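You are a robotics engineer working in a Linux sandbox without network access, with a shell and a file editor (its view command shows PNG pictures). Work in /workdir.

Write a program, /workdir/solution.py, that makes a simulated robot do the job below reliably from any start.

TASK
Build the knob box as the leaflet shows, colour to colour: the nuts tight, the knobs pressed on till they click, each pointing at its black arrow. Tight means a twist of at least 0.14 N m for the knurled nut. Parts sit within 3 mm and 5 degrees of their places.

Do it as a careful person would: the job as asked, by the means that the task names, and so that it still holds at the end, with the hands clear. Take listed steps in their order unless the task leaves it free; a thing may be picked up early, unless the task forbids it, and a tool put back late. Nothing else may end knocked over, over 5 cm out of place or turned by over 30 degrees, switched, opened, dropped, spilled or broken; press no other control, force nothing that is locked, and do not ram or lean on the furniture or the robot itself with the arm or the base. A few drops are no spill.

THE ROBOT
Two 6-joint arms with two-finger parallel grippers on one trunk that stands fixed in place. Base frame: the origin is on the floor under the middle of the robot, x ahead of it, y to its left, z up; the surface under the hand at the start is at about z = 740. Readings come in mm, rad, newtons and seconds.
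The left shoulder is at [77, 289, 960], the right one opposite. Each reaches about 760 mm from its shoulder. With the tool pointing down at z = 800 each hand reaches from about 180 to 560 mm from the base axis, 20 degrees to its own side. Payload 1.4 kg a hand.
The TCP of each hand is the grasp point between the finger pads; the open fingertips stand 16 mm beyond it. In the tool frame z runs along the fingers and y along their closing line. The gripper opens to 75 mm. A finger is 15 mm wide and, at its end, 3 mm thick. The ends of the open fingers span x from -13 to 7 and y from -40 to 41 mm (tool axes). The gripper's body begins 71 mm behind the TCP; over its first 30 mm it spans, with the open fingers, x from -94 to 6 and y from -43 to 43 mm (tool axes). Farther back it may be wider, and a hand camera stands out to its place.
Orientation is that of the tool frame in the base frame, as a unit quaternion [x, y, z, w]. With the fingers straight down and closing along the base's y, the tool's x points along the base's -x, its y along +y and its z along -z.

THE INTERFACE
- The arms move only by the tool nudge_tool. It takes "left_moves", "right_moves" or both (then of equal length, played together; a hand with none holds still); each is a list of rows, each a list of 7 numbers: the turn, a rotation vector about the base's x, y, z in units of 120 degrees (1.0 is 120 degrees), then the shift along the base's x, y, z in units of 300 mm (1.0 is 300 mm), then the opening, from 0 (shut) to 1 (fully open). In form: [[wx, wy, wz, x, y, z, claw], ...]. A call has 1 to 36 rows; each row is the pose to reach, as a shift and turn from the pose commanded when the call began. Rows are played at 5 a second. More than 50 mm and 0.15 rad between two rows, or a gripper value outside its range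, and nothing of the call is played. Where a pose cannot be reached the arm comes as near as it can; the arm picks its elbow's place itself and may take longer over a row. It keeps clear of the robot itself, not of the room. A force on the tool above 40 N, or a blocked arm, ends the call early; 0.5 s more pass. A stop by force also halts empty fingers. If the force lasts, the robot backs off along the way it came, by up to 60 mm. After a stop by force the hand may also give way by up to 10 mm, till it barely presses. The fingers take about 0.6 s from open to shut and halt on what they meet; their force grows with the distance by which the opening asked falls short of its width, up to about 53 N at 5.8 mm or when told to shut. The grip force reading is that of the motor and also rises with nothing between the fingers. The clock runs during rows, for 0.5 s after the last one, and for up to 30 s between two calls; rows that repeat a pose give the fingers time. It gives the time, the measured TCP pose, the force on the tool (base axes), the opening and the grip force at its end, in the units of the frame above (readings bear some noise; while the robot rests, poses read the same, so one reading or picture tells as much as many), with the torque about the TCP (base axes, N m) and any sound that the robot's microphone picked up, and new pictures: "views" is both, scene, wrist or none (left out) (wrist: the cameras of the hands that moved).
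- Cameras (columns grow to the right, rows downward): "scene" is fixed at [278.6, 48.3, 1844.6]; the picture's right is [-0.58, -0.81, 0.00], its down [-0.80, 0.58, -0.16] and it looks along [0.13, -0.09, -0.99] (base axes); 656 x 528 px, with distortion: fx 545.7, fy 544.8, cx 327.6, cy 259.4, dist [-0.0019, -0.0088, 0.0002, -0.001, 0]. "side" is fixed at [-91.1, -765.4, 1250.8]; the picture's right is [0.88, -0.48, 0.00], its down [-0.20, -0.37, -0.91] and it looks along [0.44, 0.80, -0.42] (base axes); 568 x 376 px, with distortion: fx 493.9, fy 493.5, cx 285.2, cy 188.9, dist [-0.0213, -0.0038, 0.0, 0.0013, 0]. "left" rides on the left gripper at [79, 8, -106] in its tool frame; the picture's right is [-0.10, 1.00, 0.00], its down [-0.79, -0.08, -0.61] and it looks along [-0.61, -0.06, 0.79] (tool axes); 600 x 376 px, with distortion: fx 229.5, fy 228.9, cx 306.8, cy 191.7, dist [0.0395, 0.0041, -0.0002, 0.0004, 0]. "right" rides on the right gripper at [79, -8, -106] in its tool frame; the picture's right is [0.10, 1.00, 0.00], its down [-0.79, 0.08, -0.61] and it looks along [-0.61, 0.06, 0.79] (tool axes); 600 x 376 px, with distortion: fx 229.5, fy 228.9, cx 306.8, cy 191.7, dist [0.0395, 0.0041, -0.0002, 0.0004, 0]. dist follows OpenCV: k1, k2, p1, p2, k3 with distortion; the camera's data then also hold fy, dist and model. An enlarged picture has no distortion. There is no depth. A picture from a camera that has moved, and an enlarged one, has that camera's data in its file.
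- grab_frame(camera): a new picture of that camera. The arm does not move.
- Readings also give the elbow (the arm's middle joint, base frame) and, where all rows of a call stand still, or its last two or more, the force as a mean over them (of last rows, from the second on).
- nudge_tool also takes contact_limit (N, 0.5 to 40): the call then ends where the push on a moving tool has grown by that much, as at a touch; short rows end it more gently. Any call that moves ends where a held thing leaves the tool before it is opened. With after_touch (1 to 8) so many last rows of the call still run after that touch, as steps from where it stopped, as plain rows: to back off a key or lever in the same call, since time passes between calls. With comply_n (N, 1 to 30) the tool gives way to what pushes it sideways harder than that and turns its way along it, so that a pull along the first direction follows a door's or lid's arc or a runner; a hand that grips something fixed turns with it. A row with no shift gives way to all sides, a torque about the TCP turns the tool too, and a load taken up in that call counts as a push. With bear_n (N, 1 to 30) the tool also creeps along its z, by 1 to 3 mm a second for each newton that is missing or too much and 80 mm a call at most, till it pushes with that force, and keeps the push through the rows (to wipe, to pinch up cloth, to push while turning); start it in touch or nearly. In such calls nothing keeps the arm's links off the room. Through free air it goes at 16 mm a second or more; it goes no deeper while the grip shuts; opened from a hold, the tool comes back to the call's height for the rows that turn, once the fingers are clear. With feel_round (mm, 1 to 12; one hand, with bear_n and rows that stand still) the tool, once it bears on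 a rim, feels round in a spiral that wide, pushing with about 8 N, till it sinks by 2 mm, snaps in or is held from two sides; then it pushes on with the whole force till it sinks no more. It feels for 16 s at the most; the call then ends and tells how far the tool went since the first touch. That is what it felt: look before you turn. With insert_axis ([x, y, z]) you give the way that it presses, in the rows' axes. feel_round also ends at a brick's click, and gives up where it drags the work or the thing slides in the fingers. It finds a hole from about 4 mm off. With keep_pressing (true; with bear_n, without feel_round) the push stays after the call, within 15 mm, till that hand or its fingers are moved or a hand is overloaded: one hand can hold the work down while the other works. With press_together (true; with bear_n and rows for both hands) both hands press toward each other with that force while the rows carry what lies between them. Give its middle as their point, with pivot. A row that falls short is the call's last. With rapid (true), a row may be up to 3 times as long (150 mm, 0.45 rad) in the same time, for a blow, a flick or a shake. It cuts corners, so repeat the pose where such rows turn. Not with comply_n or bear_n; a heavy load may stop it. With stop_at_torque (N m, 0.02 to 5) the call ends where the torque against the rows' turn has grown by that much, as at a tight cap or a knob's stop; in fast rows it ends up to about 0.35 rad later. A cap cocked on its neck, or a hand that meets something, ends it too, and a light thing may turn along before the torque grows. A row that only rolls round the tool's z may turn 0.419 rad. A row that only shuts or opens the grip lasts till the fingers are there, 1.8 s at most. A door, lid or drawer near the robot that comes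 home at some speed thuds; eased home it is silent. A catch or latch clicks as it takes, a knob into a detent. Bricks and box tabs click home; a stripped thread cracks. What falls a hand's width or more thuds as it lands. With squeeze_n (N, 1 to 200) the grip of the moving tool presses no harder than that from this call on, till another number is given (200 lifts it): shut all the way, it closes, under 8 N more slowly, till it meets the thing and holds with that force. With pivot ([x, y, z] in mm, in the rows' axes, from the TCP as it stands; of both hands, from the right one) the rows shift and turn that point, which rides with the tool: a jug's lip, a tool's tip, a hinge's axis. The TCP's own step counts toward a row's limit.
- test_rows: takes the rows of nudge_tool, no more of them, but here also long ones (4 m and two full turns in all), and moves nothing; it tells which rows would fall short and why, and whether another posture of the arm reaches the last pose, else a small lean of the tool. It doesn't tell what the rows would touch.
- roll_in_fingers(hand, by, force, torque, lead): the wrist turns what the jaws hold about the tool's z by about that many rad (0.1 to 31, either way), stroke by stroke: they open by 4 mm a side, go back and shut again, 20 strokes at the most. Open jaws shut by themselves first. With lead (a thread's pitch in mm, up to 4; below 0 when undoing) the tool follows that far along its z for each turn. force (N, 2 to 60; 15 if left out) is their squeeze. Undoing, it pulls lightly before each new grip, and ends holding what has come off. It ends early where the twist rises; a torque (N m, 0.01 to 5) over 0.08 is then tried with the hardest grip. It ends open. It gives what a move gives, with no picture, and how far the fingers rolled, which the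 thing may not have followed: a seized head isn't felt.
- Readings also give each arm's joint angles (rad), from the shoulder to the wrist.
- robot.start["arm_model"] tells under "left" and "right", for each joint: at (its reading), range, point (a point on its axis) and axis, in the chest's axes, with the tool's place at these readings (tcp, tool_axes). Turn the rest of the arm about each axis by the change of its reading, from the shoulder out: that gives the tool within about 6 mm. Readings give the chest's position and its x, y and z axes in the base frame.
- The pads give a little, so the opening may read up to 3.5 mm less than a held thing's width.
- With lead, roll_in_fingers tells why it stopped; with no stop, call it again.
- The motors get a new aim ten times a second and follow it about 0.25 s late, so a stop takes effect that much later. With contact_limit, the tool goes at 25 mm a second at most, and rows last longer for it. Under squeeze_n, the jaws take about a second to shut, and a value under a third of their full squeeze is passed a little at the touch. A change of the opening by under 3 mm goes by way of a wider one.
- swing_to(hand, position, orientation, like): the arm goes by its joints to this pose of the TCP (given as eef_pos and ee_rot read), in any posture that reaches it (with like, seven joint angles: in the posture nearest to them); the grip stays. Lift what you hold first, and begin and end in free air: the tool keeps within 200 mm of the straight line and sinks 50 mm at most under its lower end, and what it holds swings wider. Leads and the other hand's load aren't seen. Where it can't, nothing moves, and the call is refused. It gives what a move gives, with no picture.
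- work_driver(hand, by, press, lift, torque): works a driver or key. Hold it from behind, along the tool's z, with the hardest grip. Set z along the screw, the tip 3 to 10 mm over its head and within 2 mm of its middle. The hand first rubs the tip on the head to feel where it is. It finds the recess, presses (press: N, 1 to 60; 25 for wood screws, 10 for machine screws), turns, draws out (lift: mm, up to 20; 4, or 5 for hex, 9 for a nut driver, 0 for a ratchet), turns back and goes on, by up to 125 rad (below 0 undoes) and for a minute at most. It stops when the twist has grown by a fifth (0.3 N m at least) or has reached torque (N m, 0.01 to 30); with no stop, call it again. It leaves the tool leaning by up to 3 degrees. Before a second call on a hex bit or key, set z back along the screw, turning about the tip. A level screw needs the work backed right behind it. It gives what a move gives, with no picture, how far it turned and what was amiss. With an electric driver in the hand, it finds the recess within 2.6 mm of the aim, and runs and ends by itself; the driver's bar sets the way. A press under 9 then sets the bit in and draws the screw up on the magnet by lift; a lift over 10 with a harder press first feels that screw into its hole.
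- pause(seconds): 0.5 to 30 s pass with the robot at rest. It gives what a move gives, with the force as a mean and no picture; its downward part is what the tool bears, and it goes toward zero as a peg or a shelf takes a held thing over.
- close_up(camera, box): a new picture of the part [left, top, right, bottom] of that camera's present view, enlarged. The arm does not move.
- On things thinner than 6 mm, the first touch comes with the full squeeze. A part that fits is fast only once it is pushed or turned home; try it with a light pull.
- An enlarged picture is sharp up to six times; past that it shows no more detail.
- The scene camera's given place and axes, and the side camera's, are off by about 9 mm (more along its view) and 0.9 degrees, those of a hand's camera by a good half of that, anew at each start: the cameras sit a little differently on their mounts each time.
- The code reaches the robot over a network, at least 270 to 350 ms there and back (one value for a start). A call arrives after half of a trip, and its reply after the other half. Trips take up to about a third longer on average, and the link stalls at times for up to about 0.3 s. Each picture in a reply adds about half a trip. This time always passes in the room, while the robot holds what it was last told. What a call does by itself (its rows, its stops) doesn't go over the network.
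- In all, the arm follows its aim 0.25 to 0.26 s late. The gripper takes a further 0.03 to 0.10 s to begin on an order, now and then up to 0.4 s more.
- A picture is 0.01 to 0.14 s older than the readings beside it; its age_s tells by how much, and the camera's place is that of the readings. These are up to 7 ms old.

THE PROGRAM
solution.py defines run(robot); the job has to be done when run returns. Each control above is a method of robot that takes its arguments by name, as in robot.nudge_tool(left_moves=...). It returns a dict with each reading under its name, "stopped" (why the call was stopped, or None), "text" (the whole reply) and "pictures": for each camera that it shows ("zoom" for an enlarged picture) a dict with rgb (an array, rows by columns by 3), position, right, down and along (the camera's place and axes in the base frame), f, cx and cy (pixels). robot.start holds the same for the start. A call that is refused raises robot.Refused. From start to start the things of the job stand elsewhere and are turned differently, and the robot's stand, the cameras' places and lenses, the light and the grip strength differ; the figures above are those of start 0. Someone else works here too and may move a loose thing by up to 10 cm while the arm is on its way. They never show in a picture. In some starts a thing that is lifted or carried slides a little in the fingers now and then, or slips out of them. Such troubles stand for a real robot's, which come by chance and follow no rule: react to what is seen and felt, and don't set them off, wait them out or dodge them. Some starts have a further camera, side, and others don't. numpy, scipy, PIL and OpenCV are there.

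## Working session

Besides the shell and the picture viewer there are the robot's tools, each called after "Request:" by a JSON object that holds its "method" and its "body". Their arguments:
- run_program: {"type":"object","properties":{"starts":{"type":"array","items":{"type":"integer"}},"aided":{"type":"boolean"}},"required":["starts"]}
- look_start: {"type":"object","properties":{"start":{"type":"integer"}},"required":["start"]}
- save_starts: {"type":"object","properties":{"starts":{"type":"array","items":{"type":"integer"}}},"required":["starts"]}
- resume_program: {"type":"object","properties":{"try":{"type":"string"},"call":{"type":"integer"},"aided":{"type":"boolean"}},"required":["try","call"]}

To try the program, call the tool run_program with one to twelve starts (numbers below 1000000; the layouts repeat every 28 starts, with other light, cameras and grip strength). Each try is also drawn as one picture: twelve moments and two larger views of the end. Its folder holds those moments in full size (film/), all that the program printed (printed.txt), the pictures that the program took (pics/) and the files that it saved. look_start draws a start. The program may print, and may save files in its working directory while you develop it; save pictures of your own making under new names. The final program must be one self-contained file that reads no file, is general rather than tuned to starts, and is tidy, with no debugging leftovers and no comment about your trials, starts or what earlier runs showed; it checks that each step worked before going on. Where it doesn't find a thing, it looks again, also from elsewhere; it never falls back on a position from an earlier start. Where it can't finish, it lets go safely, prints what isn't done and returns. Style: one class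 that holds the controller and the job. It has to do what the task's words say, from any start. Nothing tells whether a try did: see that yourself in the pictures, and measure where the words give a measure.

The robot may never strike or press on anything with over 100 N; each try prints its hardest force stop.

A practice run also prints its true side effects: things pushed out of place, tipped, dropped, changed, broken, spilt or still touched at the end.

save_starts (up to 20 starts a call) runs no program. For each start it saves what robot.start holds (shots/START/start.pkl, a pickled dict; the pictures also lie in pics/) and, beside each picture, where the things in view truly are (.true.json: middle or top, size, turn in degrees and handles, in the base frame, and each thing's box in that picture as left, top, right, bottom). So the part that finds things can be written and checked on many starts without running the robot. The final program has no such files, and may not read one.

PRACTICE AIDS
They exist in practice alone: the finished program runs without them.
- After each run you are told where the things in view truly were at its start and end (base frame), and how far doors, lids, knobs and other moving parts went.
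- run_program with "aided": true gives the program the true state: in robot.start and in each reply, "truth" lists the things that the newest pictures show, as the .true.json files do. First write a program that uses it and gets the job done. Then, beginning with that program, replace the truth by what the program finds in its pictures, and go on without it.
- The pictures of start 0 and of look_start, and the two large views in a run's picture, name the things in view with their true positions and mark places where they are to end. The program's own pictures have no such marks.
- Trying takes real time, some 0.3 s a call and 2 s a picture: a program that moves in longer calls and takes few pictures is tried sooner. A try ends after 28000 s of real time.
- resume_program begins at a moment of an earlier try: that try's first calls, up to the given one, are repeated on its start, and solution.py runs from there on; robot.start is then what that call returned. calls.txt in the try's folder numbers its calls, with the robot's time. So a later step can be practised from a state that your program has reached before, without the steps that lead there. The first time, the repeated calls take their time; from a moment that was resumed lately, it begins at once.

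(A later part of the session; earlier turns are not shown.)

Request:
{"method": "run_program", "body": {"starts": [57,58,59,62,64,68,69,73], "aided": true}}

```text
start 57: the program ran to its end; ended at 739 s after 428 calls; force stops 0; side effects: none; picture: runs/033_start57/film.png
truly, at the start (base frame, mm): knob box case middle [411.0, 58.0, 761.0], turned 83.0 degrees; red potentiometer middle [395.0, 426.0, 764.0], turned 32.0 degrees; yellow potentiometer middle [622.0, 294.0, 769.0], turned -49.0 degrees; green potentiometer middle [621.0, 128.0, 769.0], turned 48.0 degrees; blue potentiometer middle [507.0, 390.0, 769.0], turned 36.0 degrees; front panel middle [543.0, 65.0, 758.0], turned -90.0 degrees; knurled nut middle [418.0, 313.0, 753.0], turned -170.0 degrees; red knob middle [502.0, -143.0, 758.0], turned -141.0 degrees; knurled nut middle [549.0, 294.0, 753.0], turned -101.0 degrees; yellow knob middle [336.0, -75.0, 749.0], turned 81.0 degrees; knurled nut middle [353.0, -187.0, 744.0], turned -73.0 degrees; green knob middle [452.0, -195.0, 758.0], turned 34.0 degrees; knurled nut middle [490.0, -265.0, 753.0], turned -90.0 degrees; blue knob middle [503.0, -97.0, 758.0], turned -110.0 degrees; blue wiping cloth middle [525.0, -438.0, 754.0], its own corners [[651.0, -549.0, 741.0], [653.0, -358.0, 741.0], [401.0, -347.0, 741.0], [395.0, -506.0, 741.0]], 45% lying open; knob project board middle [555.0, 65.0, 748.0], turned -90.0 degrees
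truly, at the end (base frame, mm): knob box case middle [332.0, 4.0, 752.0], turned -94.0 degrees; red potentiometer middle [395.0, 426.0, 764.0], turned 32.0 degrees; yellow potentiometer middle [622.0, 294.0, 769.0], turned -49.0 degrees; green potentiometer middle [621.0, 128.0, 769.0], turned 48.0 degrees; blue potentiometer middle [507.0, 390.0, 769.0], turned 36.0 degrees; front panel middle [330.0, 9.0, 765.0], turned -95.0 degrees; knurled nut middle [418.0, 313.0, 753.0], turned -170.0 degrees; red knob middle [502.0, -143.0, 758.0], turned -141.0 degrees; knurled nut middle [549.0, 294.0, 753.0], turned -101.0 degrees; yellow knob middle [304.0, -153.0, 749.0], turned 125.0 degrees; knurled nut middle [353.0, -187.0, 744.0], turned -73.0 degrees; green knob middle [452.0, -195.0, 758.0], turned 34.0 degrees; knurled nut middle [490.0, -265.0, 753.0], turned -90.0 degrees; blue knob middle [503.0, -97.0, 758.0], turned -110.0 degrees; blue wiping cloth middle [525.0, -438.0, 754.0], its own corners [[651.0, -549.0, 741.0], [653.0, -358.0, 741.0], [401.0, -347.0, 741.0], [395.0, -506.0, 741.0]], 45% lying open
Mishap: the left arm fell short
Mishap: the left arm fell short
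Mishap: the yellow knob is not where it was
Mishap: the left arm fell short
Mishap: dropped
Mishap: stopped in row 8 (left hand): the arm was blocked (arm near the other arm); the commanded pose is now the measured one
Mishap: dropped
Mishap: the box is not where it was
Mishap: the box is not where it was
Mishap: the left arm fell short
Not done: fitting the panel, fitting the red nut, fitting the yellow nut, fitting the green nut, fitting the blue nut, fitting the red knob, fitting the yellow knob, fitting the green knob, fitting the blue knob

start 58: the program ran to its end; ended at 490 s after 269 calls; force stops 0; side effects: none; picture: runs/033_start58/film.png
truly, at the start (base frame, mm): knob box case middle [402.0, 72.0, 756.0], turned -165.0 degrees; red potentiometer middle [393.0, 167.0, 760.0], turned -124.0 degrees; yellow potentiometer middle [474.0, 481.0, 760.0], turned 141.0 degrees; green potentiometer middle [328.0, 237.0, 760.0], turned -156.0 degrees; blue potentiometer middle [656.0, 217.0, 769.0], turned 118.0 degrees; front panel middle [593.0, 115.0, 758.0], turned -90.0 degrees; knurled nut middle [472.0, 395.0, 753.0], turned 22.0 degrees; red knob middle [574.0, -107.0, 758.0], turned -76.0 degrees; knurled nut middle [537.0, 336.0, 753.0], turned -41.0 degrees; yellow knob middle [516.0, -46.0, 758.0], turned 171.0 degrees; knurled nut middle [444.0, -154.0, 751.0], turned 87.0 degrees; green knob middle [317.0, -26.0, 749.0], turned 64.0 degrees; knurled nut middle [553.0, -163.0, 753.0], turned -90.0 degrees; blue knob middle [593.0, -49.0, 758.0], turned 22.0 degrees; blue wiping cloth middle [575.0, -388.0, 754.0], its own corners [[701.0, -499.0, 741.0], [703.0, -308.0, 741.0], [451.0, -297.0, 741.0], [445.0, -455.0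, 741.0]], 45% lying open; knob project board middle [605.0, 115.0, 748.0], turned -90.0 degrees
truly, at the end (base frame, mm): knob box case middle [341.0, 3.0, 752.0], turned -90.0 degrees; red potentiometer middle [393.0, 167.0, 760.0], turned -124.0 degrees; yellow potentiometer middle [474.0, 481.0, 760.0], turned 141.0 degrees; green potentiometer middle [328.0, 237.0, 760.0], turned -156.0 degrees; blue potentiometer middle [656.0, 217.0, 769.0], turned 118.0 degrees; front panel middle [341.0, -3.0, 765.0], turned -90.0 degrees; knurled nut middle [472.0, 395.0, 753.0], turned 22.0 degrees; red knob middle [574.0, -107.0, 758.0], turned -76.0 degrees; knurled nut middle [537.0, 336.0, 753.0], turned -41.0 degrees; yellow knob middle [516.0, -46.0, 758.0], turned 171.0 degrees; knurled nut middle [444.0, -154.0, 751.0], turned 87.0 degrees; green knob middle [290.0, 182.0, 749.0], turned 91.0 degrees; knurled nut middle [553.0, -163.0, 753.0], turned -90.0 degrees; blue knob middle [593.0, -49.0, 758.0], turned 22.0 degrees; blue wiping cloth middle [575.0, -388.0, 754.0], its own corners [[701.0, -499.0, 741.0], [703.0, -308.0, 741.0], [451.0, -297.0, 741.0], [445.0, -455.0, 741.0]], 45% lying open
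Mishap: dropped
Mishap: stopped in row 9 (left hand): the held thing left the tool; the commanded pose is now the measured one
Mishap: dropped
Mishap: the box is not where it was
Mishap: the box is not where it was
Mishap: the box is not where it was
Not done: fitting the panel, fitting the red nut, fitting the yellow nut, fitting the green nut, fitting the blue nut, fitting the red knob, fitting the yellow knob, fitting the green knob, fitting the blue knob

start 59: the program ran to its end; ended at 210 s after 109 calls; force stops 0; side effects: none; picture: runs/033_start59/film.png
truly, at the start (base frame, mm): knob box case middle [342.0, -25.0, 752.0], turned -90.0 degrees; red potentiometer middle [642.0, 73.0, 769.0], turned -60.0 degrees; yellow potentiometer middle [593.0, 223.0, 769.0], turned -163.0 degrees; green potentiometer middle [391.0, 209.0, 765.0], turned 110.0 degrees; blue potentiometer middle [602.0, 280.0, 769.0], turned 44.0 degrees; front panel middle [543.0, -35.0, 758.0], turned -90.0 degrees; knurled nut middle [450.0, 208.0, 753.0], turned 33.0 degrees; red knob middle [524.0, -288.0, 758.0], turned -121.0 degrees; knurled nut middle [526.0, 294.0, 753.0], turned 37.0 degrees; yellow knob middle [313.0, -181.0, 749.0], turned -134.0 degrees; knurled nut middle [466.0, -325.0, 753.0], turned 87.0 degrees; green knob middle [394.0, -214.0, 753.0], turned 95.0 degrees; knurled nut middle [519.0, -352.0, 753.0], turned 59.0 degrees; blue knob middle [503.0, -197.0, 758.0], turned -110.0 degrees; knob project board middle [555.0, -35.0, 748.0], turned -90.0 degrees
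truly, at the end (base frame, mm): knob box case middle [342.0, -25.0, 752.0], turned -90.0 degrees; red potentiometer middle [642.0, 73.0, 769.0], turned -60.0 degrees; yellow potentiometer middle [593.0, 223.0, 769.0], turned -163.0 degrees; green potentiometer middle [391.0, 209.0, 765.0], turned 110.0 degrees; blue potentiometer middle [602.0, 280.0, 769.0], turned 44.0 degrees; front panel middle [345.0, -26.0, 765.0], turned -89.0 degrees; knurled nut middle [450.0, 208.0, 753.0], turned 33.0 degrees; red knob middle [524.0, -288.0, 758.0], turned -121.0 degrees; knurled nut middle [526.0, 294.0, 753.0], turned 37.0 degrees; yellow knob middle [313.0, -181.0, 749.0], turned -134.0 degrees; knurled nut middle [466.0, -325.0, 753.0], turned 87.0 degrees; green knob middle [394.0, -214.0, 753.0], turned 95.0 degrees; knurled nut middle [519.0, -352.0, 753.0], turned 59.0 degrees; blue knob middle [503.0, -197.0, 758.0], turned -110.0 degrees; blue wiping cloth middle [525.0, -538.0, 754.0], its own corners [[651.0, -649.0, 741.0], [653.0, -458.0, 741.0], [401.0, -447.0, 741.0], [395.0, -606.0, 741.0]], 45% lying open
Mishap: dropped
The box is built.

start 62: the program ran to its end; ended at 429 s after 213 calls; force stops 0; side effects: none; picture: runs/033_start62/film.png
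truly, at the start (base frame, mm): knob box case middle [412.0, -1.0, 756.0], turned 66.0 degrees; red potentiometer middle [281.0, 209.0, 760.0], turned -5.0 degrees; yellow potentiometer middle [371.0, 173.0, 760.0], turned -54.0 degrees; green potentiometer middle [528.0, -100.0, 769.0], turned -109.0 degrees; blue potentiometer middle [517.0, 360.0, 769.0], turned 143.0 degrees; front panel middle [593.0, 15.0, 758.0], turned -90.0 degrees; knurled nut middle [460.0, 262.0, 753.0], turned -145.0 degrees; red knob middle [541.0, -278.0, 758.0], turned -84.0 degrees; knurled nut middle [525.0, 270.0, 753.0], turned 3.0 degrees; yellow knob middle [479.0, -150.0, 758.0], turned -44.0 degrees; knurled nut middle [422.0, -305.0, 744.0], turned 144.0 degrees; green knob middle [374.0, -151.0, 749.0], turned 147.0 degrees; knurled nut middle [562.0, -320.0, 753.0], turned 149.0 degrees; blue knob middle [528.0, -147.0, 758.0], turned 48.0 degrees; knob project board middle [605.0, 15.0, 748.0], turned -90.0 degrees; blue wiping cloth middle [575.0, -488.0, 754.0], its own corners [[701.0, -599.0, 741.0], [703.0, -408.0, 741.0], [451.0, -397.0, 741.0], [445.0, -556.0, 741.0]], 45% lying open
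truly, at the end (base frame, mm): knob box case middle [322.0, -7.0, 752.0], turned -91.0 degrees; red potentiometer middle [281.0, 209.0, 760.0], turned -5.0 degrees; yellow potentiometer middle [371.0, 173.0, 760.0], turned -54.0 degrees; green potentiometer middle [528.0, -100.0, 769.0], turned -109.0 degrees; blue potentiometer middle [517.0, 360.0, 769.0], turned 143.0 degrees; front panel middle [324.0, -5.0, 765.0], turned -91.0 degrees; knurled nut middle [460.0, 262.0, 753.0], turned -145.0 degrees; red knob middle [541.0, -278.0, 758.0], turned -84.0 degrees; knurled nut middle [525.0, 270.0, 753.0], turned 3.0 degrees; yellow knob middle [479.0, -150.0, 758.0], turned -44.0 degrees; knurled nut middle [422.0, -305.0, 744.0], turned 144.0 degrees; green knob middle [332.0, -220.0, 749.0], turned 180.0 degrees; knurled nut middle [562.0, -320.0, 753.0], turned 149.0 degrees; blue knob middle [528.0, -147.0, 758.0], turned 48.0 degrees
Mishap: stopped in row 8 (left hand): the arm was blocked (arm near the other arm); the commanded pose is now the measured one
Mishap: dropped
Mishap: the box is not where it was
Mishap: dropped
Mishap: the box is not where it was
Mishap: the box is not where it was
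Not done: fitting the panel, fitting the red nut, fitting the yellow nut, fitting the green nut, fitting the blue nut, fitting the red knob, fitting the yellow knob, fitting the green knob, fitting the blue knob

start 64: the program ran to its end; ended at 411 s after 203 calls; force stops 0; side effects: none; picture: runs/033_start64/film.png
truly, at the start (base frame, mm): knob box case middle [413.0, 31.0, 757.0], turned -17.0 degrees; red potentiometer middle [625.0, 128.0, 769.0], turned 47.0 degrees; yellow potentiometer middle [439.0, 322.0, 763.0], turned -52.0 degrees; green potentiometer middle [693.0, -118.0, 769.0], turned -42.0 degrees; blue potentiometer middle [378.0, 152.0, 760.0], turned -142.0 degrees; front panel middle [593.0, -35.0, 758.0], turned -90.0 degrees; knurled nut middle [477.0, 265.0, 753.0], turned 92.0 degrees; red knob middle [593.0, -248.0, 758.0], turned -43.0 degrees; knurled nut middle [603.0, 304.0, 753.0], turned 162.0 degrees; yellow knob middle [507.0, -152.0, 758.0], turned 0.0 degrees; knurled nut middle [446.0, -321.0, 748.0], turned 160.0 degrees; green knob middle [485.0, -246.0, 758.0], turned 53.0 degrees; knurled nut middle [596.0, -369.0, 753.0], turned 175.0 degrees; blue knob middle [553.0, -197.0, 758.0], turned -110.0 degrees; blue wiping cloth middle [575.0, -538.0, 754.0], its own corners [[701.0, -649.0, 741.0], [703.0, -458.0, 741.0], [451.0, -447.0, 741.0], [445.0, -606.0, 741.0]], 45% lying open; knob project board middle [605.0, -35.0, 748.0], turned -90.0 degrees
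truly, at the end (base frame, mm): knob box case middle [315.0, 4.0, 752.0], turned -89.0 degrees; red potentiometer middle [625.0, 128.0, 769.0], turned 47.0 degrees; yellow potentiometer middle [439.0, 322.0, 763.0], turned -52.0 degrees; green potentiometer middle [693.0, -118.0, 769.0], turned -42.0 degrees; blue potentiometer middle [378.0, 152.0, 760.0], turned -142.0 degrees; front panel middle [314.0, 5.0, 765.0], turned -88.0 degrees; knurled nut middle [477.0, 265.0, 753.0], turned 92.0 degrees; red knob middle [593.0, -248.0, 758.0], turned -43.0 degrees; knurled nut middle [603.0, 304.0, 753.0], turned 162.0 degrees; yellow knob middle [507.0, -152.0, 758.0], turned 0.0 degrees; knurled nut middle [446.0, -321.0, 748.0], turned 160.0 degrees; green knob middle [485.0, -246.0, 758.0], turned 53.0 degrees; knurled nut middle [596.0, -369.0, 753.0], turned 175.0 degrees; blue knob middle [553.0, -197.0, 758.0], turned -110.0 degrees
Mishap: the box is not where it was
Mishap: dropped
Mishap: the box is not where it was
Mishap: dropped
Mishap: the box is not where it was
Mishap: the box is not where it was
Not done: fitting the panel, fitting the red nut, fitting the yellow nut, fitting the green nut, fitting the blue nut, fitting the red knob, fitting the yellow knob, fitting the green knob, fitting the blue knob

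start 68: the program ran to its end; ended at 374 s after 212 calls; force stops 0; side effects: none; picture: runs/033_start68/film.png
truly, at the start (base frame, mm): knob box case middle [450.0, 15.0, 761.0], turned -90.0 degrees; red potentiometer middle [343.0, 132.0, 760.0], turned 156.0 degrees; yellow potentiometer middle [641.0, -45.0, 769.0], turned 140.0 degrees; green potentiometer middle [557.0, 399.0, 760.0], turned 14.0 degrees; blue potentiometer middle [606.0, 67.0, 769.0], turned 21.0 degrees; front panel middle [543.0, 15.0, 758.0], turned -90.0 degrees; knurled nut middle [329.0, 225.0, 744.0], turned 64.0 degrees; red knob middle [557.0, -183.0, 758.0], turned 115.0 degrees; knurled nut middle [501.0, 424.0, 744.0], turned 161.0 degrees; yellow knob middle [367.0, -137.0, 749.0], turned -93.0 degrees; knurled nut middle [413.0, -230.0, 753.0], turned -102.0 degrees; green knob middle [266.0, -109.0, 749.0], turned 179.0 degrees; knurled nut middle [549.0, -250.0, 753.0], turned -104.0 degrees; blue knob middle [503.0, -147.0, 758.0], turned -110.0 degrees; knob project board middle [555.0, 15.0, 748.0], turned -90.0 degrees
truly, at the end (base frame, mm): knob box case middle [342.0, 3.0, 752.0], turned -90.0 degrees; red potentiometer middle [291.0, 186.0, 760.0], turned 121.0 degrees; yellow potentiometer middle [641.0, -45.0, 769.0], turned 140.0 degrees; green potentiometer middle [557.0, 399.0, 760.0], turned 14.0 degrees; blue potentiometer middle [606.0, 67.0, 769.0], turned 21.0 degrees; front panel middle [343.0, 4.0, 765.0], turned -90.0 degrees; knurled nut middle [329.0, 225.0, 744.0], turned 64.0 degrees; red knob middle [557.0, -183.0, 758.0], turned 115.0 degrees; knurled nut middle [501.0, 424.0, 744.0], turned 161.0 degrees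; yellow knob middle [330.0, -218.0, 749.0], turned -119.0 degrees; knurled nut middle [413.0, -230.0, 753.0], turned -102.0 degrees; green knob middle [266.0, -109.0, 749.0], turned 179.0 degrees; knurled nut middle [549.0, -250.0, 753.0], turned -104.0 degrees; blue knob middle [503.0, -147.0, 758.0], turned -110.0 degrees; blue wiping cloth middle [525.0, -488.0, 754.0], its own corners [[651.0, -599.0, 741.0], [653.0, -408.0, 741.0], [401.0, -397.0, 741.0], [395.0, -555.0, 741.0]], 45% lying open
Mishap: the red pot is not where it was
Mishap: dropped
The box is built.

start 69: the program ran to its end; ended at 483 s after 242 calls; force stops 0; side effects: none; picture: runs/033_start69/film.png
truly, at the start (base frame, mm): knob box case middle [379.0, 52.0, 752.0], turned 96.0 degrees; red potentiometer middle [503.0, -16.0, 769.0], turned -89.0 degrees; yellow potentiometer middle [686.0, 71.0, 769.0], turned 68.0 degrees; green potentiometer middle [626.0, 234.0, 769.0], turned 45.0 degrees; blue potentiometer middle [529.0, 344.0, 769.0], turned -40.0 degrees; front panel middle [593.0, 15.0, 758.0], turned -90.0 degrees; knurled nut middle [451.0, 267.0, 750.0], turned -158.0 degrees; red knob middle [584.0, -237.0, 758.0], turned -99.0 degrees; knurled nut middle [565.0, 295.0, 753.0], turned -90.0 degrees; yellow knob middle [502.0, -152.0, 758.0], turned 175.0 degrees; knurled nut middle [419.0, -292.0, 744.0], turned 178.0 degrees; green knob middle [486.0, -247.0, 758.0], turned -110.0 degrees; knurled nut middle [625.0, -311.0, 753.0], turned -32.0 degrees; blue knob middle [553.0, -147.0, 758.0], turned -110.0 degrees; blue wiping cloth middle [575.0, -488.0, 754.0], its own corners [[701.0, -599.0, 741.0], [703.0, -408.0, 741.0], [451.0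, -397.0, 741.0], [445.0, -556.0, 741.0]], 45% lying open; knob project board middle [605.0, 15.0, 748.0], turned -90.0 degrees
truly, at the end (base frame, mm): knob box case middle [332.0, 6.0, 752.0], turned -91.0 degrees; red potentiometer middle [503.0, -16.0, 769.0], turned -89.0 degrees; yellow potentiometer middle [686.0, 71.0, 769.0], turned 68.0 degrees; green potentiometer middle [626.0, 234.0, 769.0], turned 45.0 degrees; blue potentiometer middle [529.0, 344.0, 769.0], turned -40.0 degrees; front panel middle [333.0, 11.0, 765.0], turned -92.0 degrees; knurled nut middle [451.0, 267.0, 750.0], turned -158.0 degrees; red knob middle [584.0, -237.0, 758.0], turned -99.0 degrees; knurled nut middle [565.0, 295.0, 753.0], turned -90.0 degrees; yellow knob middle [502.0, -152.0, 758.0], turned 175.0 degrees; knurled nut middle [419.0, -292.0, 744.0], turned 178.0 degrees; green knob middle [486.0, -247.0, 758.0], turned -110.0 degrees; knurled nut middle [625.0, -311.0, 753.0], turned -32.0 degrees; blue knob middle [553.0, -147.0, 758.0], turned -110.0 degrees
Mishap: dropped
Mishap: stopped in row 9 (left hand): the held thing left the tool; the commanded pose is now the measured one
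Mishap: the box is not where it was
Mishap: dropped
Mishap: the box is not where it was
Mishap: the left arm fell short
Not done: fitting the panel, fitting the red nut, fitting the yellow nut, fitting the green nut, fitting the blue nut, fitting the red knob, fitting the yellow knob, fitting the green knob, fitting the blue knob

start 73: the program ran to its end; ended at 368 s after 187 calls; force stops 0; side effects: none; picture: runs/033_start73/film.png
truly, at the start (base frame, mm): knob box case middle [415.0, 56.0, 757.0], turned -49.0 degrees; red potentiometer middle [662.0, 295.0, 769.0], turned 76.0 degrees; yellow potentiometer middle [607.0, 347.0, 769.0], turned 159.0 degrees; green potentiometer middle [366.0, 199.0, 760.0], turned -170.0 degrees; blue potentiometer middle [463.0, 231.0, 769.0], turned -32.0 degrees; front panel middle [593.0, 15.0, 758.0], turned -90.0 degrees; knurled nut middle [375.0, 269.0, 744.0], turned -176.0 degrees; red knob middle [616.0, -209.0, 758.0], turned 77.0 degrees; knurled nut middle [530.0, 305.0, 753.0], turned -179.0 degrees; yellow knob middle [472.0, -156.0, 758.0], turned -20.0 degrees; knurled nut middle [445.0, -265.0, 748.0], turned 94.0 degrees; green knob middle [467.0, -209.0, 758.0], turned 128.0 degrees; knurled nut middle [598.0, -311.0, 753.0], turned 149.0 degrees; blue knob middle [594.0, -138.0, 758.0], turned -179.0 degrees; blue wiping cloth middle [575.0, -488.0, 754.0], its own corners [[701.0, -599.0, 741.0], [703.0, -408.0, 741.0], [451.0, -397.0, 741.0], [445.0, -556.0, 741.0]], 45% lying open
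truly, at the end (base frame, mm): knob box case middle [315.0, 9.0, 752.0], turned -90.0 degrees; red potentiometer middle [662.0, 295.0, 769.0], turned 76.0 degrees; yellow potentiometer middle [607.0, 347.0, 769.0], turned 159.0 degrees; green potentiometer middle [366.0, 199.0, 760.0], turned -170.0 degrees; blue potentiometer middle [463.0, 231.0, 769.0], turned -32.0 degrees; front panel middle [315.0, 14.0, 765.0], turned -89.0 degrees; knurled nut middle [375.0, 269.0, 744.0], turned -176.0 degrees; red knob middle [616.0, -209.0, 758.0], turned 77.0 degrees; knurled nut middle [530.0, 305.0, 753.0], turned -179.0 degrees; yellow knob middle [472.0, -156.0, 758.0], turned -20.0 degrees; knurled nut middle [445.0, -265.0, 748.0], turned 94.0 degrees; green knob middle [467.0, -209.0, 758.0], turned 128.0 degrees; knurled nut middle [598.0, -311.0, 753.0], turned 149.0 degrees; blue knob middle [594.0, -138.0, 758.0], turned -179.0 degrees
Mishap: dropped
Mishap: the box is not where it was
Mishap: dropped
Mishap: the box is not where it was
Mishap: the box is not where it was
Mishap: the box is not where it was
Not done: fitting the panel, fitting the red nut, fitting the yellow nut, fitting the green nut, fitting the blue nut, fitting the red knob, fitting the yellow knob, fitting the green knob, fitting the blue knob
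```

```bash
cd /workdir; for s in 57 62; do echo "=== $s"; ./lg 033_start$s 250 | sed -n '/STEP prepare/,$p' | grep -v "find\|survey\|SURVEY\|withdraw\|site_case\|\[210. " | head -90; done
```

```text
=== 57
[204 352] STEP prepare_case 
[204 352] relocate yellow knob
[204 352] pick yellow knob 
[204 352] plan yellow knob right lean 0 w 24 final True [330. -240. 740.] yaw60.0 tilt0.0
[206 357] travel right [335.5 -73.7 804.6] miss [1.2 2.2 0.7 0.2 0.1 -0.2]
[207 357] ERR pick the yellow knob is not where it was
[207 357] PRINT Mishap: the yellow knob is not where it was
[238 400] travel right [336.1 -187.5 879.3] miss [0.6 -0.3 -0.7 0.1 -0. -0.]
[240 402] travel right [418.9 -48.4 890.5] miss [0.5 1.1 -0.6 -0.1 -0.1 0.2]
[242 411] travel right [353.5 16.7 864.9] miss [0.9 -0. -0.3 0.1 -0.3 -0.1]
[244 419] NOTE nudge_tool ['left hand out of reach, approached as far as the arm can: row 5 (row 5: the arm would meet the other arm; short by 35.0 mm and 0.0 rad)']
[245 420] ERR travel the left arm fell short
[245 420] PRINT Mishap: the left arm fell short
[277 460] travel right [336.7 -160.6 855.3] miss [0.1 2.3 -0.7 -0. -0. 0.4]
[279 462] travel right [382.1 -37. 884.1] miss [0.4 1.4 1.4 0.2 -0.1 0.3]
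[281 473] travel left [246. 150. 960.] miss [1.3 -0.3 0.4 0. -0.3 0.1]
[282 475] travel right [246. -150. 960.] miss [-0.3 0.1 -1. 0.1 0. -0.3]
[288 475] CHECK 41 calls ok red pot [395.0, 426.0, 764.0] t23
[288 475] relocate case 
[288 475] pick case 
[288 475] plan case left lean 0 w 60 final True [345. 0. 740.] yaw-90.0 tilt0.0
[290 493] travel left [409.4 60.6 817.5] miss [0.1 0.2 -0.9 0.2 0.1 0.]
[291 493] plan case left lean 0 w 60 final True [345. 0. 740.] yaw-90.0 tilt0.0
[292 496] settle [-0.2 -0. -0.5 -0. -0. 0.1]
[293 498] grip left (0, 200) 59.9 F [-0.2 0.9 2.]
[293 498] put_down left 
[294 505] travel left [345.6 0.2 786.1] miss [1. -2. 6.1 -0.4 -0.1 0.4]
[302 514] lower [-5.1 2.9 -0.1] (-4.3 2.6 z-0.2 F-5) (-3.1 2.6 z-0.4 F-4) (-3.3 2.1 z-0.5 F-2) (-3.2 2.0 z-0.6 F0) (-4.3 0.7 z-1.0 F1) (-3.9 1.1 z-1.2 F3) (-2.6 2.2 z-1.1 F4) rot [-1. -1.2 0.1]
[302 514] let_go left
[304 517] grip left (75.0,) 74.8 F [0.5 -0.3 -0.]
[306 520] STATE prepare_case real 987s cpu 216s
[306 520] STEP mount panel
[306 520] fit_in panel
[306 520] pick panel 
[306 520] plan panel left lean 20 w 58 final True [345. 0. 763.] yaw-90.0 tilt0.0
[308 526] travel left [541.1 82. 813.2] miss [1. -0.2 5.6 -0.1 -0.4 0.1]
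[309 526] plan panel left lean 20 w 58 final True [345. 0. 763.] yaw-90.0 tilt0.0
[313 533] settle [-0.2 1.2 -0.1 0.1 0.4 0.2]
[314 534] grip left (0, 200) 57.0 F [-3.7 1.1 0.1]
[314 534] watch right 
[315 537] travel right [347. -180.7 964.8] miss [-2.1 -0.1 1.7 0.2 0.2 0.1]
[318 543] DROPPED panel row 13 of 15 [348.4, 5.4, 823.0]
[319 544] ERR travel dropped
[319 544] PRINT Mishap: dropped
[327 552] CHECK 5 calls 
[327 552] fit_in panel
[327 552] pick panel 
[327 552] plan panel right lean 0 w 58 final True [338. 1.6 760.8] yaw-89.8 tilt0.0
[328 565] travel right [343.5 17.5 818.] miss [0.8 -1.9 -1.8 -0.2 -0.2 -0.2]
[329 565] plan panel right lean 0 w 58 final True [338. 1.6 760.8] yaw-89.8 tilt0.0
[333 572] settle [0.5 1.4 -0.1 -0.2 -0.1 -0.1]
[334 574] grip right (0, 200) 59.7 F [-2.8 -2.6 0.5]
[334 574] watch left 
[335 576] NOTE nudge_tool ['left hand out of reach, approached as far as the arm can: row 8 (row 8: the arm would meet the other arm; short by 18.0 mm and 0.035 rad)', 'stopped in row 8 (left hand): the arm was blocked (arm near the other arm); the c
[336 577] ERR travel stopped in row 8 (left hand): the arm was blocked (arm near the other arm); the commanded pose is now the measured one
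[336 577] PRINT Mishap: stopped in row 8 (left hand): the arm was blocked (arm near the other arm); the commanded pose is now the measured one
[340 584] DROPPED panel row 4 of 10 [337.1, 28.0, 824.3]
[341 586] ERR travel dropped
[341 586] PRINT Mishap: dropped
[348 591] CHECK 5 calls 
[348 591] fit_in panel
[348 591] pick panel 
[348 591] plan panel right lean 0 w 58 final True [338. 1.6 760.8] yaw-89.8 tilt0.0
[349 604] travel right [338.8 -37.3 818.7] miss [0.6 -0.9 0.5 -0.2 -0.2 -0.1]
[350 604] plan panel right lean 0 w 58 final True [338. 1.6 760.8] yaw-89.8 tilt0.0
[351 609] travel right [339. -10. 818.5] miss [-0.6 -0.1 0.3 -0.3 0.1 0.2]
[352 609] plan panel right lean 0 w 58 final True [338. 1.6 760.8] yaw-89.8 tilt0.0
[358 619] settle [0.1 0.6 3.2 0. -0.2 0.2]
[359 620] grip right (0, 200) 57.0 F [0.1 0.8 11.3]
[359 620] watch left 
[360 623] travel left [310.5 198.4 956.9] miss [1.2 -0.8 1.5 -0. -0.5 -0.1]
[361 623] ERR fit_in the box is not where it was
[361 623] PRINT Mishap: the box is not where it was
[364 630] travel right [333.8 -9.6 792.] miss [0.9 2.3 1.3 0.1 0.1 -0.]
[371 638] lower [-0.9 -2.3 13.7] (-2.2 -2.4 z9.8 F-1) (-1.5 -3.3 z5.5 F-0) (1.2 1.0 z3.6 F-0) (3.6 3.6 z2.6 F-0) (2.2 3.5 z1.3 F4) (1.6 3.3 z1.5 F3) (2.1 2.4 z1.1 F6) rot [-0.9 0.3 0.]
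[371 638] let_go right
[373 640] grip right (74,) 74.0 F [0.9 0.9 0.4]
[375 642] TRUE {'name': 'front panel', 'centre': [339.0, 7.0, 765.0], 'yaw': -95.0, 'tilt': 0, 'foot_top_z': [763.0, 766.0]}
[381 646] CHECK 5 calls 
[381 646] fit_in panel
[381 646] pick panel 
[381 646] plan panel right lean 0 w 58 final True [338. 1.6 760.8] yaw-89.8 tilt0.0
[382 659] travel right [337.7 8.3 818.1] miss [2.8 0. 1.1 0.2 -0.1 -0.2]
[383 659] plan panel right lean 0 w 58 final True [338. 1.6 760.8] yaw-89.8 tilt0.0
[384 663] settle [-1.1 0.4 0.6 0.2 0.1 0.1]
[385 665] grip right (0, 200) 60.2 F [-1. 1.4 1.9]
[385 665] watch left 
[386 668] travel left [260. 209.5 940.] miss [1.4 -2.1 -0.9 -0.2 -0. -0.5]
[387 668] ERR fit_in the box is not where it was
[387 668] PRINT Mishap: the box is not where it was
=== 62
[54 128] STEP prepare_case 
[54 128] relocate green knob
[54 128] pick green knob 
[54 128] plan green knob right lean 0 w 24 final True [330. -220. 740.] yaw180.0 tilt0.0
[55 132] travel right [374.6 -150.6 804.7] miss [0.9 0.5 1.3 -0.2 0.1 -0.2]
[56 132] plan green knob right lean 0 w 24 final True [330. -220. 740.] yaw180.0 tilt0.0
[57 135] settle [0.2 -0.3 -0.2 -0.1 -0. -0.6]
[58 137] grip right (0, 30) 23.2 F [-0.7 -0.1 1.1]
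[58 137] put_down right 
[59 140] travel right [330. -220.7 783.1] miss [1. 2.2 0.4 -0.1 -0.1 -0.2]
[62 144] lower [-0.4 -1.2 5.8] (-1.4 -0.1 z2.7 F4) (-1.3 0.0 z2.6 F6) rot [0.2 -0.3 -0.1]
[62 144] let_go right
[64 147] grip right (40,) 40.0 F [-0.7 -0. 0.1]
[65 148] relocate case 
[65 148] pick case 
[65 148] plan case left lean 0 w 60 final True [345. 0. 740.] yaw-90.0 tilt0.0
[67 156] travel left [411.1 0.3 815.2] miss [-0.5 -0.9 -0. -0. 0.2 0.]
[68 156] plan case left lean 0 w 60 final True [345. 0. 740.] yaw-90.0 tilt0.0
[69 159] settle [0.3 0.1 0.2 -0.2 -0.1 0.1]
[70 161] grip left (0, 200) 60.0 F [-2. 0.9 1.2]
[70 161] put_down left 
[71 168] travel left [345.9 -0.3 787.3] miss [1. 0.9 6.7 -0.3 -0.1 0.4]
[79 177] lower [-1.3 0.3 4.5] (-1.0 0.1 z4.0 F-3) (-0.9 -0.6 z2.8 F-3) (-1.1 -0.5 z2.0 F0) (-1.1 -0.5 z1.8 F1) (-1.1 -0.5 z1.8 F2) (-1.1 -0.5 z1.6 F2) (-1.1 -0.5 z1.5 F4) rot [0. -0.1 -0.1]
[79 177] let_go left
[81 180] grip left (75.0,) 74.8 F [-0. 0.2 0.]
[83 182] STATE prepare_case real 311s cpu 43s
[83 182] STEP mount panel
[83 182] fit_in panel
[83 182] pick panel 
[83 182] plan panel left lean 45 w 49 final True [345. 0. 763.] yaw-90.0 tilt0.0
[85 190] travel left [589.3 16.7 820.3] miss [0.9 1.2 -1.4 0.2 0.1 -0.3]
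[86 190] plan panel left lean 45 w 49 final True [345. 0. 763.] yaw-90.0 tilt0.0
[92 199] lower [-0.2 -1.2 3.9] (-0.5 -1.4 z0.6 F1) (-0.9 -3.1 z-2.5 F0) (-0.1 -1.1 z-4.0 F1) (0.6 -1.0 z-4.4 F1) (0.9 -0.6 z-4.9 F4) rot [0.1 0.4 0.]
[93 200] grip left (0, 200) 44.8 F [-1.6 -0.3 3.9]
[93 200] watch right 
[94 203] travel right [298. -182.6 914.3] miss [-0.1 1.2 0.8 0.2 -0.1 -0.]
[96 208] travel left [342.7 -0.6 824.6] miss [0.2 -1.5 2.6 -0.1 -0.2 -0.3]
[97 208] line_up [-0.5 -1.6 44.2 0.5 0.4 -0.2]
[113 227] lower [-0.5 -1.6 44.2] (-0.9 -1.0 z39.0 F0) (-1.0 -1.6 z37.0 F1) (-1.4 -1.4 z33.5 F-1) (0.4 -0.5 z31.0 F0) (-1.5 -1.7 z28.1 F1) (-0.7 -1.6 z25.3 F0) (-1.0 -0.7 z22.4 F-1) (-0.5 0.2 z18.9 F0) (1.3 0.9 z16.4 F1) (0.3 2.3 z13.5 F-0) (0.4 1.1 z
[113 227] let_go left
[115 229] grip left (53.25,) 52.8 F [-0. -0.2 0.4]
[117 231] TRUE {'name': 'front panel', 'centre': [351.0, 4.0, 765.0], 'yaw': -90.0, 'tilt': 0, 'foot_top_z': [763.0, 766.0]}
[118 231] SEAT panel False [3.4 1.1 1.1 0.1 0.3 0.] TRUE [4. 2. 0. 0.] tilt 0
[118 231] fit_in panel
[118 231] pick panel 
[118 231] plan panel right lean 0 w 58 final True [345.3 3.3 761.6] yaw-89.5 tilt0.0
[120 243] travel right [348.8 4.4 817.7] miss [-0.8 -0.5 -0.2 -0.2 0. -0.2]
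[121 243] plan panel right lean 0 w 58 final True [345.3 3.3 761.6] yaw-89.5 tilt0.0
[126 252] settle [-1.2 1. -0.3 -0.2 0.5 -0.2]
[127 254] grip right (0, 200) 59.6 F [-1.2 -1.2 0.8]
[127 254] watch left 
[128 256] NOTE nudge_tool ['left hand out of reach, approached as far as the arm can: row 8 (row 8: the arm would meet the other arm; short by 21.0 mm and 0.035 rad)', 'stopped in row 8 (left hand): the arm was blocked (arm near the other arm); the c
[129 257] ERR travel stopped in row 8 (left hand): the arm was blocked (arm near the other arm); the commanded pose is now the measured one
[129 257] PRINT Mishap: stopped in row 8 (left hand): the arm was blocked (arm near the other arm); the commanded pose is now the measured one
[133 265] DROPPED panel row 8 of 10 [348.1, 4.3, 793.6]
[134 266] ERR travel dropped
[134 266] PRINT Mishap: dropped
[141 272] CHECK 5 calls 
[141 272] fit_in panel
[141 272] pick panel 
[141 272] plan panel left lean 35 w 49 final True [345.3 3.3 761.6] yaw-89.5 tilt0.0
[142 285] travel left [335.8 5.2 828.3] miss [-0.4 0.6 1.3 -0.1 0.1 -0.1]
[143 285] plan panel right lean 10 w 58 final True [345.3 3.3 761.6] yaw-89.5 tilt0.0
[145 296] travel right [332.1 -65.5 821.] miss [0.6 -1.2 -0.6 -0.3 0.1 -0.2]
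[146 296] plan panel left lean 35 w 49 final True [345.3 3.3 761.6] yaw-89.5 tilt0.0
[148 307] travel left [334.9 5.1 827.7] miss [0.9 -0.2 0.3 -0.1 0. -0.]
[149 307] plan panel left lean -10 w 58 final True [345.3 3.3 761.6] yaw-89.5 tilt0.0
[151 316] travel left [334.1 4.5 821.1] miss [0.8 1.6 -0.7 -0. 0.1 0.1]
[152 316] plan panel left lean -10 w 58 final True [345.3 3.3 761.6] yaw-89.5 tilt0.0
[153 320] settle [1.4 -0.3 0.3 -0.1 0. -0.4]
[154 322] grip left (0, 200) 59.6 F [0. -1.1 2.]
[154 322] watch right 
[155 325] travel right [284.9 -202.4 946.6] miss [-0.6 0.4 1.9 0.1 -0.4 -0.2]
[156 325] ERR fit_in the box is not where it was
[156 325] PRINT Mishap: the box is not where it was
[160 334] DROPPED panel row 6 of 10 [340.8, 6.4, 793.9]
[161 335] ERR travel dropped
[161 335] PRINT Mishap: dropped
[168 341] CHECK 5 calls 
[168 341] fit_in panel
[168 341] pick panel 
[168 341] plan panel right lean 0 w 58 final True [345.3 3.3 761.6] yaw-89.5 tilt0.0
[169 353] travel right [329.4 -10.6 819.8] miss [0.1 -1. -0.1 -0.1 0.2 -0.3]
[170 353] plan panel right lean 0 w 58 final True [345.3 3.3 761.6] yaw-89.5 tilt0.0
[171 357] settle [-0.1 1.4 0.2 0.2 0.1 0.1]
[172 359] grip right (0, 200) 59.6 F [0.2 0.7 2.5]
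[172 359] watch left 
[173 362] travel left [307.3 212.2 925.8] miss [1.2 -0.6 1.7 -0.1 -1.2 -0.3]
[174 362] ERR fit_in the box is not where it was
[174 362] PRINT Mishap: the box is not where it was
```

```bash
cd /workdir && for s in 58 69 64 73; do echo "=== $s"; ./lg 033_start$s 200 | sed -n '/STEP mount panel/,$p' | grep "plan\|grip\|DROPPED\|PRINT\|TRUE\|NOTE\|CHECK" | uniq -f2 | cut -c1-170 | head -32; done
```

```text
=== 58
[92 174] plan panel left lean 45 w 58 final True [345. 0. 763.] yaw-90.0 tilt0.0
[98 191] grip left (0, 200) 56.8 F [2. 0.4 1.9]
[102 200] DROPPED panel row 12 of 17 [347.1, 3.4, 820.5]
[103 201] PRINT Mishap: dropped
[112 209] CHECK 6 calls 
[112 209] plan panel left lean 45 w 49 final True [571.9 116.5 757.] yaw-89.9 tilt0.0
[119 231] grip left (0, 200) 44.8 F [-1.5 0.6 3.3]
[128 243] grip left (53.25,) 53.8 F [1. -0.2 0.4]
[130 245] TRUE {'name': 'front panel', 'centre': [575.0, 115.0, 758.0], 'yaw': -90.0, 'tilt': 0, 'foot_top_z': [757.0, 760.0]}
[130 245] plan case left lean 0 w 60 final True [345. 0. 740.] yaw-90.0 tilt0.0
[135 256] grip left (0, 200) 60.2 F [0.4 -0.1 2.1]
[136 258] NOTE nudge_tool ['stopped in row 9 (left hand): the held thing left the tool; the commanded pose is now the measured one']
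[137 259] PRINT Mishap: stopped in row 9 (left hand): the held thing left the tool; the commanded pose is now the measured one
[145 264] CHECK 6 calls 
[145 264] plan case left lean 0 w 60 final True [345. 0. 740.] yaw-90.0 tilt0.0
[152 286] grip left (0, 200) 59.9 F [-1. 2.2 0.2]
[162 300] grip left (75.0,) 75.0 F [-0.3 0.3 -0.3]
[164 302] TRUE {'name': 'front panel', 'centre': [575.0, 115.0, 758.0], 'yaw': -90.0, 'tilt': 0, 'foot_top_z': [757.0, 760.0]}
[164 302] plan panel left lean 27 w 58 final True [345. 0. 763.] yaw-90.0 tilt0.0
[170 314] grip left (0, 200) 57.1 F [-2.1 0.7 2.2]
[174 323] DROPPED panel row 12 of 16 [346.2, 12.0, 822.0]
[175 324] PRINT Mishap: dropped
[183 332] CHECK 5 calls 
[183 332] plan panel left lean 0 w 58 final True [340.7 5.1 758.9] yaw-89.2 tilt0.0
[192 356] grip left (0, 200) 57.1 F [-1.3 0.6 12.1]
[194 359] PRINT Mishap: the box is not where it was
[205 375] grip left (74,) 73.9 F [0.7 -0.4 0.1]
[207 377] TRUE {'name': 'front panel', 'centre': [351.0, -2.0, 765.0], 'yaw': -89.0, 'tilt': 0, 'foot_top_z': [763.0, 766.0]}
[213 381] CHECK 5 calls 
[213 381] plan panel right lean 10 w 58 final True [340.7 5.1 758.9] yaw-89.2 tilt0.0
[215 393] plan panel right lean 0 w 58 final True [340.7 5.1 758.9] yaw-89.2 tilt0.0
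[224 410] grip right (0, 200) 57.1 F [1. 3.6 10.9]
=== 69
[94 205] plan panel right lean 45 w 58 final True [345. 0. 763.] yaw-90.0 tilt0.0
[99 216] grip right (0, 200) 57.1 F [-0.6 -0.4 1.4]
[103 226] DROPPED panel row 13 of 18 [340.4, -71.2, 825.7]
[104 227] PRINT Mishap: dropped
[113 236] CHECK 6 calls 
[113 236] plan panel left lean 45 w 49 final True [344.2 0.5 763.6] yaw-89.9 tilt0.4
[120 260] grip left (0, 200) 44.7 F [-1.8 0.9 3.5]
[123 266] NOTE nudge_tool ['stopped in row 9 (left hand): the held thing left the tool; the commanded pose is now the measured one']
[124 268] PRINT Mishap: stopped in row 9 (left hand): the held thing left the tool; the commanded pose is now the measured one
[133 275] CHECK 6 calls 
[133 275] plan panel left lean 45 w 49 final True [344.2 0.5 763.6] yaw-89.9 tilt0.4
[140 300] grip left (0, 200) 44.7 F [-1.8 1.9 3.3]
[162 329] grip left (53.25,) 53.8 F [0.4 -0.3 -0.3]
[164 331] TRUE {'name': 'front panel', 'centre': [345.0, 2.0, 765.0], 'yaw': -90.0, 'tilt': 0, 'foot_top_z': [763.0, 766.0]}
[165 331] SEAT panel False [2.6 -0.4 1.8 -0.2 0.5 0.2] TRUE [4. -1. 0. 0.] tilt 0
[165 331] plan panel right lean 0 w 58 final True [342.3 1.1 759.8] yaw-89.9 tilt0.0
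[175 354] grip right (0, 200) 59.8 F [-1.5 -2.2 0.6]
[177 357] PRINT Mishap: the box is not where it was
[181 366] DROPPED panel row 7 of 10 [334.2, 2.8, 792.1]
[182 368] PRINT Mishap: dropped
[189 373] CHECK 5 calls 
[189 373] plan panel left lean 35 w 49 final True [342.3 1.1 759.8] yaw-89.9 tilt0.0
[191 386] plan panel right lean 0 w 58 final True [342.3 1.1 759.8] yaw-89.9 tilt0.0
[201 410] grip right (0, 200) 56.9 F [-1.7 -0.5 7.5]
[203 413] PRINT Mishap: the box is not where it was
[214 431] grip right (74,) 73.9 F [0. -0. 0.3]
[216 432] TRUE {'name': 'front panel', 'centre': [335.0, 6.0, 765.0], 'yaw': -91.0, 'tilt': 0, 'foot_top_z': [763.0, 766.0]}
[222 437] CHECK 5 calls 
[222 437] plan panel right lean 0 w 58 final True [342.3 1.1 759.8] yaw-89.9 tilt0.0
[226 456] grip right (0, 200) 59.8 F [-0.6 0.7 2.5]
[227 459] NOTE nudge_tool ['left hand out of reach, approached as far as the arm can: row 7 (row 7: the arm would meet the other arm; short by 31.0 mm and 0.087 rad)']
[228 460] PRINT Mishap: the left arm fell short
=== 64
[72 173] plan panel right lean 45 w 49 final True [345. 0. 763.] yaw-90.0 tilt0.0
[82 194] grip right (0, 200) 44.8 F [-3.3 -1.5 3.5]
[105 224] grip right (53.25,) 52.9 F [0.1 0.8 0.1]
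[107 225] TRUE {'name': 'front panel', 'centre': [335.0, 2.0, 765.0], 'yaw': -90.0, 'tilt': 0, 'foot_top_z': [763.0, 766.0]}
[108 225] SEAT panel False [1.8 5.2 3.2 1.1 0.7 0.3] TRUE [3. 2. 0. 0.] tilt 0
[108 225] plan panel left lean 0 w 58 final True [339. 5. 757.9] yaw-89.9 tilt0.0
[113 244] grip left (0, 200) 59.9 F [0. 0.2 2.]
[115 247] PRINT Mishap: the box is not where it was
[119 255] DROPPED panel row 5 of 10 [330.8, -2.5, 800.9]
[120 256] PRINT Mishap: dropped
[127 262] CHECK 5 calls 
[127 262] plan panel right lean 0 w 58 final True [339. 5. 757.9] yaw-89.9 tilt0.0
[134 285] grip right (0, 200) 59.9 F [-1.6 -1.1 0.5]
[136 287] PRINT Mishap: the box is not where it was
[140 296] DROPPED panel row 8 of 10 [327.3, -15.7, 791.7]
[141 297] PRINT Mishap: dropped
[148 303] CHECK 5 calls BAD knob box case [324.0, 0.0, 752.0] t0 off 17 t0
[148 303] plan panel left lean 10 w 58 final True [339. 5. 757.9] yaw-89.9 tilt0.0
[150 317] plan panel left lean 0 w 58 final True [339. 5. 757.9] yaw-89.9 tilt0.0
[154 328] grip left (0, 200) 59.9 F [0.3 -0.9 2.1]
[156 330] PRINT Mishap: the box is not where it was
[167 347] grip left (74,) 73.9 F [0. -0.2 -0.1]
[169 348] TRUE {'name': 'front panel', 'centre': [318.0, 3.0, 765.0], 'yaw': -89.0, 'tilt': 0, 'foot_top_z': [763.0, 766.0]}
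[175 354] CHECK 5 calls BAD knob box case [319.0, 2.0, 752.0] t0 off 21 t0
[175 354] plan panel left lean -20 w 58 final True [339. 5. 757.9] yaw-89.9 tilt0.0
[177 367] plan panel left lean 0 w 58 final True [339. 5. 757.9] yaw-89.9 tilt0.0
[186 384] grip left (0, 200) 59.9 F [0.1 0.2 0.3]
[188 387] PRINT Mishap: the box is not where it was
[200 405] grip left (74,) 73.9 F [-0.2 0.5 0.1]
[202 406] TRUE {'name': 'front panel', 'centre': [314.0, 5.0, 765.0], 'yaw': -88.0, 'tilt': 0, 'foot_top_z': [763.0, 766.0]}
[203 411] PRINT Not done: fitting the panel, fitting the red nut, fitting the yellow nut, fitting the green nut, fitting the blue nut, fitting the red knob, fitting the y
=== 73
[71 153] plan panel left lean 40 w 58 final True [345. 0. 763.] yaw-90.0 tilt0.0
[81 169] grip left (0, 200) 57.1 F [-1.8 0.5 0.3]
[85 179] DROPPED panel row 15 of 18 [344.4, 37.0, 828.8]
[86 180] PRINT Mishap: dropped
[94 188] CHECK 5 calls 
[94 188] plan panel left lean 0 w 58 final True [341.1 0.3 760.] yaw-89.7 tilt0.0
[98 206] grip left (0, 200) 59.8 F [0.4 -0.3 1.9]
[100 209] PRINT Mishap: the box is not where it was
[104 217] DROPPED panel row 8 of 10 [338.3, -7.7, 792.7]
[105 218] PRINT Mishap: dropped
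[112 224] CHECK 5 calls 
[112 224] plan panel left lean 0 w 58 final True [341.1 0.3 760.] yaw-89.7 tilt0.0
[117 243] grip left (0, 200) 59.8 F [-0.1 -0.1 2.]
[119 246] PRINT Mishap: the box is not where it was
[130 263] grip left (74,) 73.8 F [-0.7 1.1 0.3]
[132 264] TRUE {'name': 'front panel', 'centre': [327.0, 9.0, 765.0], 'yaw': -90.0, 'tilt': 0, 'foot_top_z': [763.0, 766.0]}
[138 269] CHECK 5 calls 
[138 269] plan panel right lean 25 w 49 final True [341.1 0.3 760.] yaw-89.7 tilt0.0
[140 281] plan panel left lean 0 w 58 final True [341.1 0.3 760.] yaw-89.7 tilt0.0
[145 299] grip left (0, 200) 59.8 F [-0.7 1.1 1.6]
[147 301] PRINT Mishap: the box is not where it was
[158 317] grip left (74,) 73.8 F [-0. -0.6 0.1]
[160 319] TRUE {'name': 'front panel', 'centre': [321.0, 13.0, 765.0], 'yaw': -90.0, 'tilt': 0, 'foot_top_z': [763.0, 766.0]}
[166 324] CHECK 5 calls BAD knob box case [319.0, 7.0, 752.0] t0 off 23 t0
[166 324] plan panel left lean 0 w 58 final True [341.1 0.3 760.] yaw-89.7 tilt0.0
[170 342] grip left (0, 200) 59.8 F [0.2 -0.1 2.4]
[172 344] PRINT Mishap: the box is not where it was
[184 362] grip left (74,) 73.8 F [-0. -0.6 -0.]
[186 363] TRUE {'name': 'front panel', 'centre': [315.0, 14.0, 765.0], 'yaw': -89.0, 'tilt': 0, 'foot_top_z': [763.0, 766.0]}
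[187 368] PRINT Not done: fitting the panel, fitting the red nut, fitting the yellow nut, fitting the green nut, fitting the blue nut, fitting the red knob, fitting the y
```

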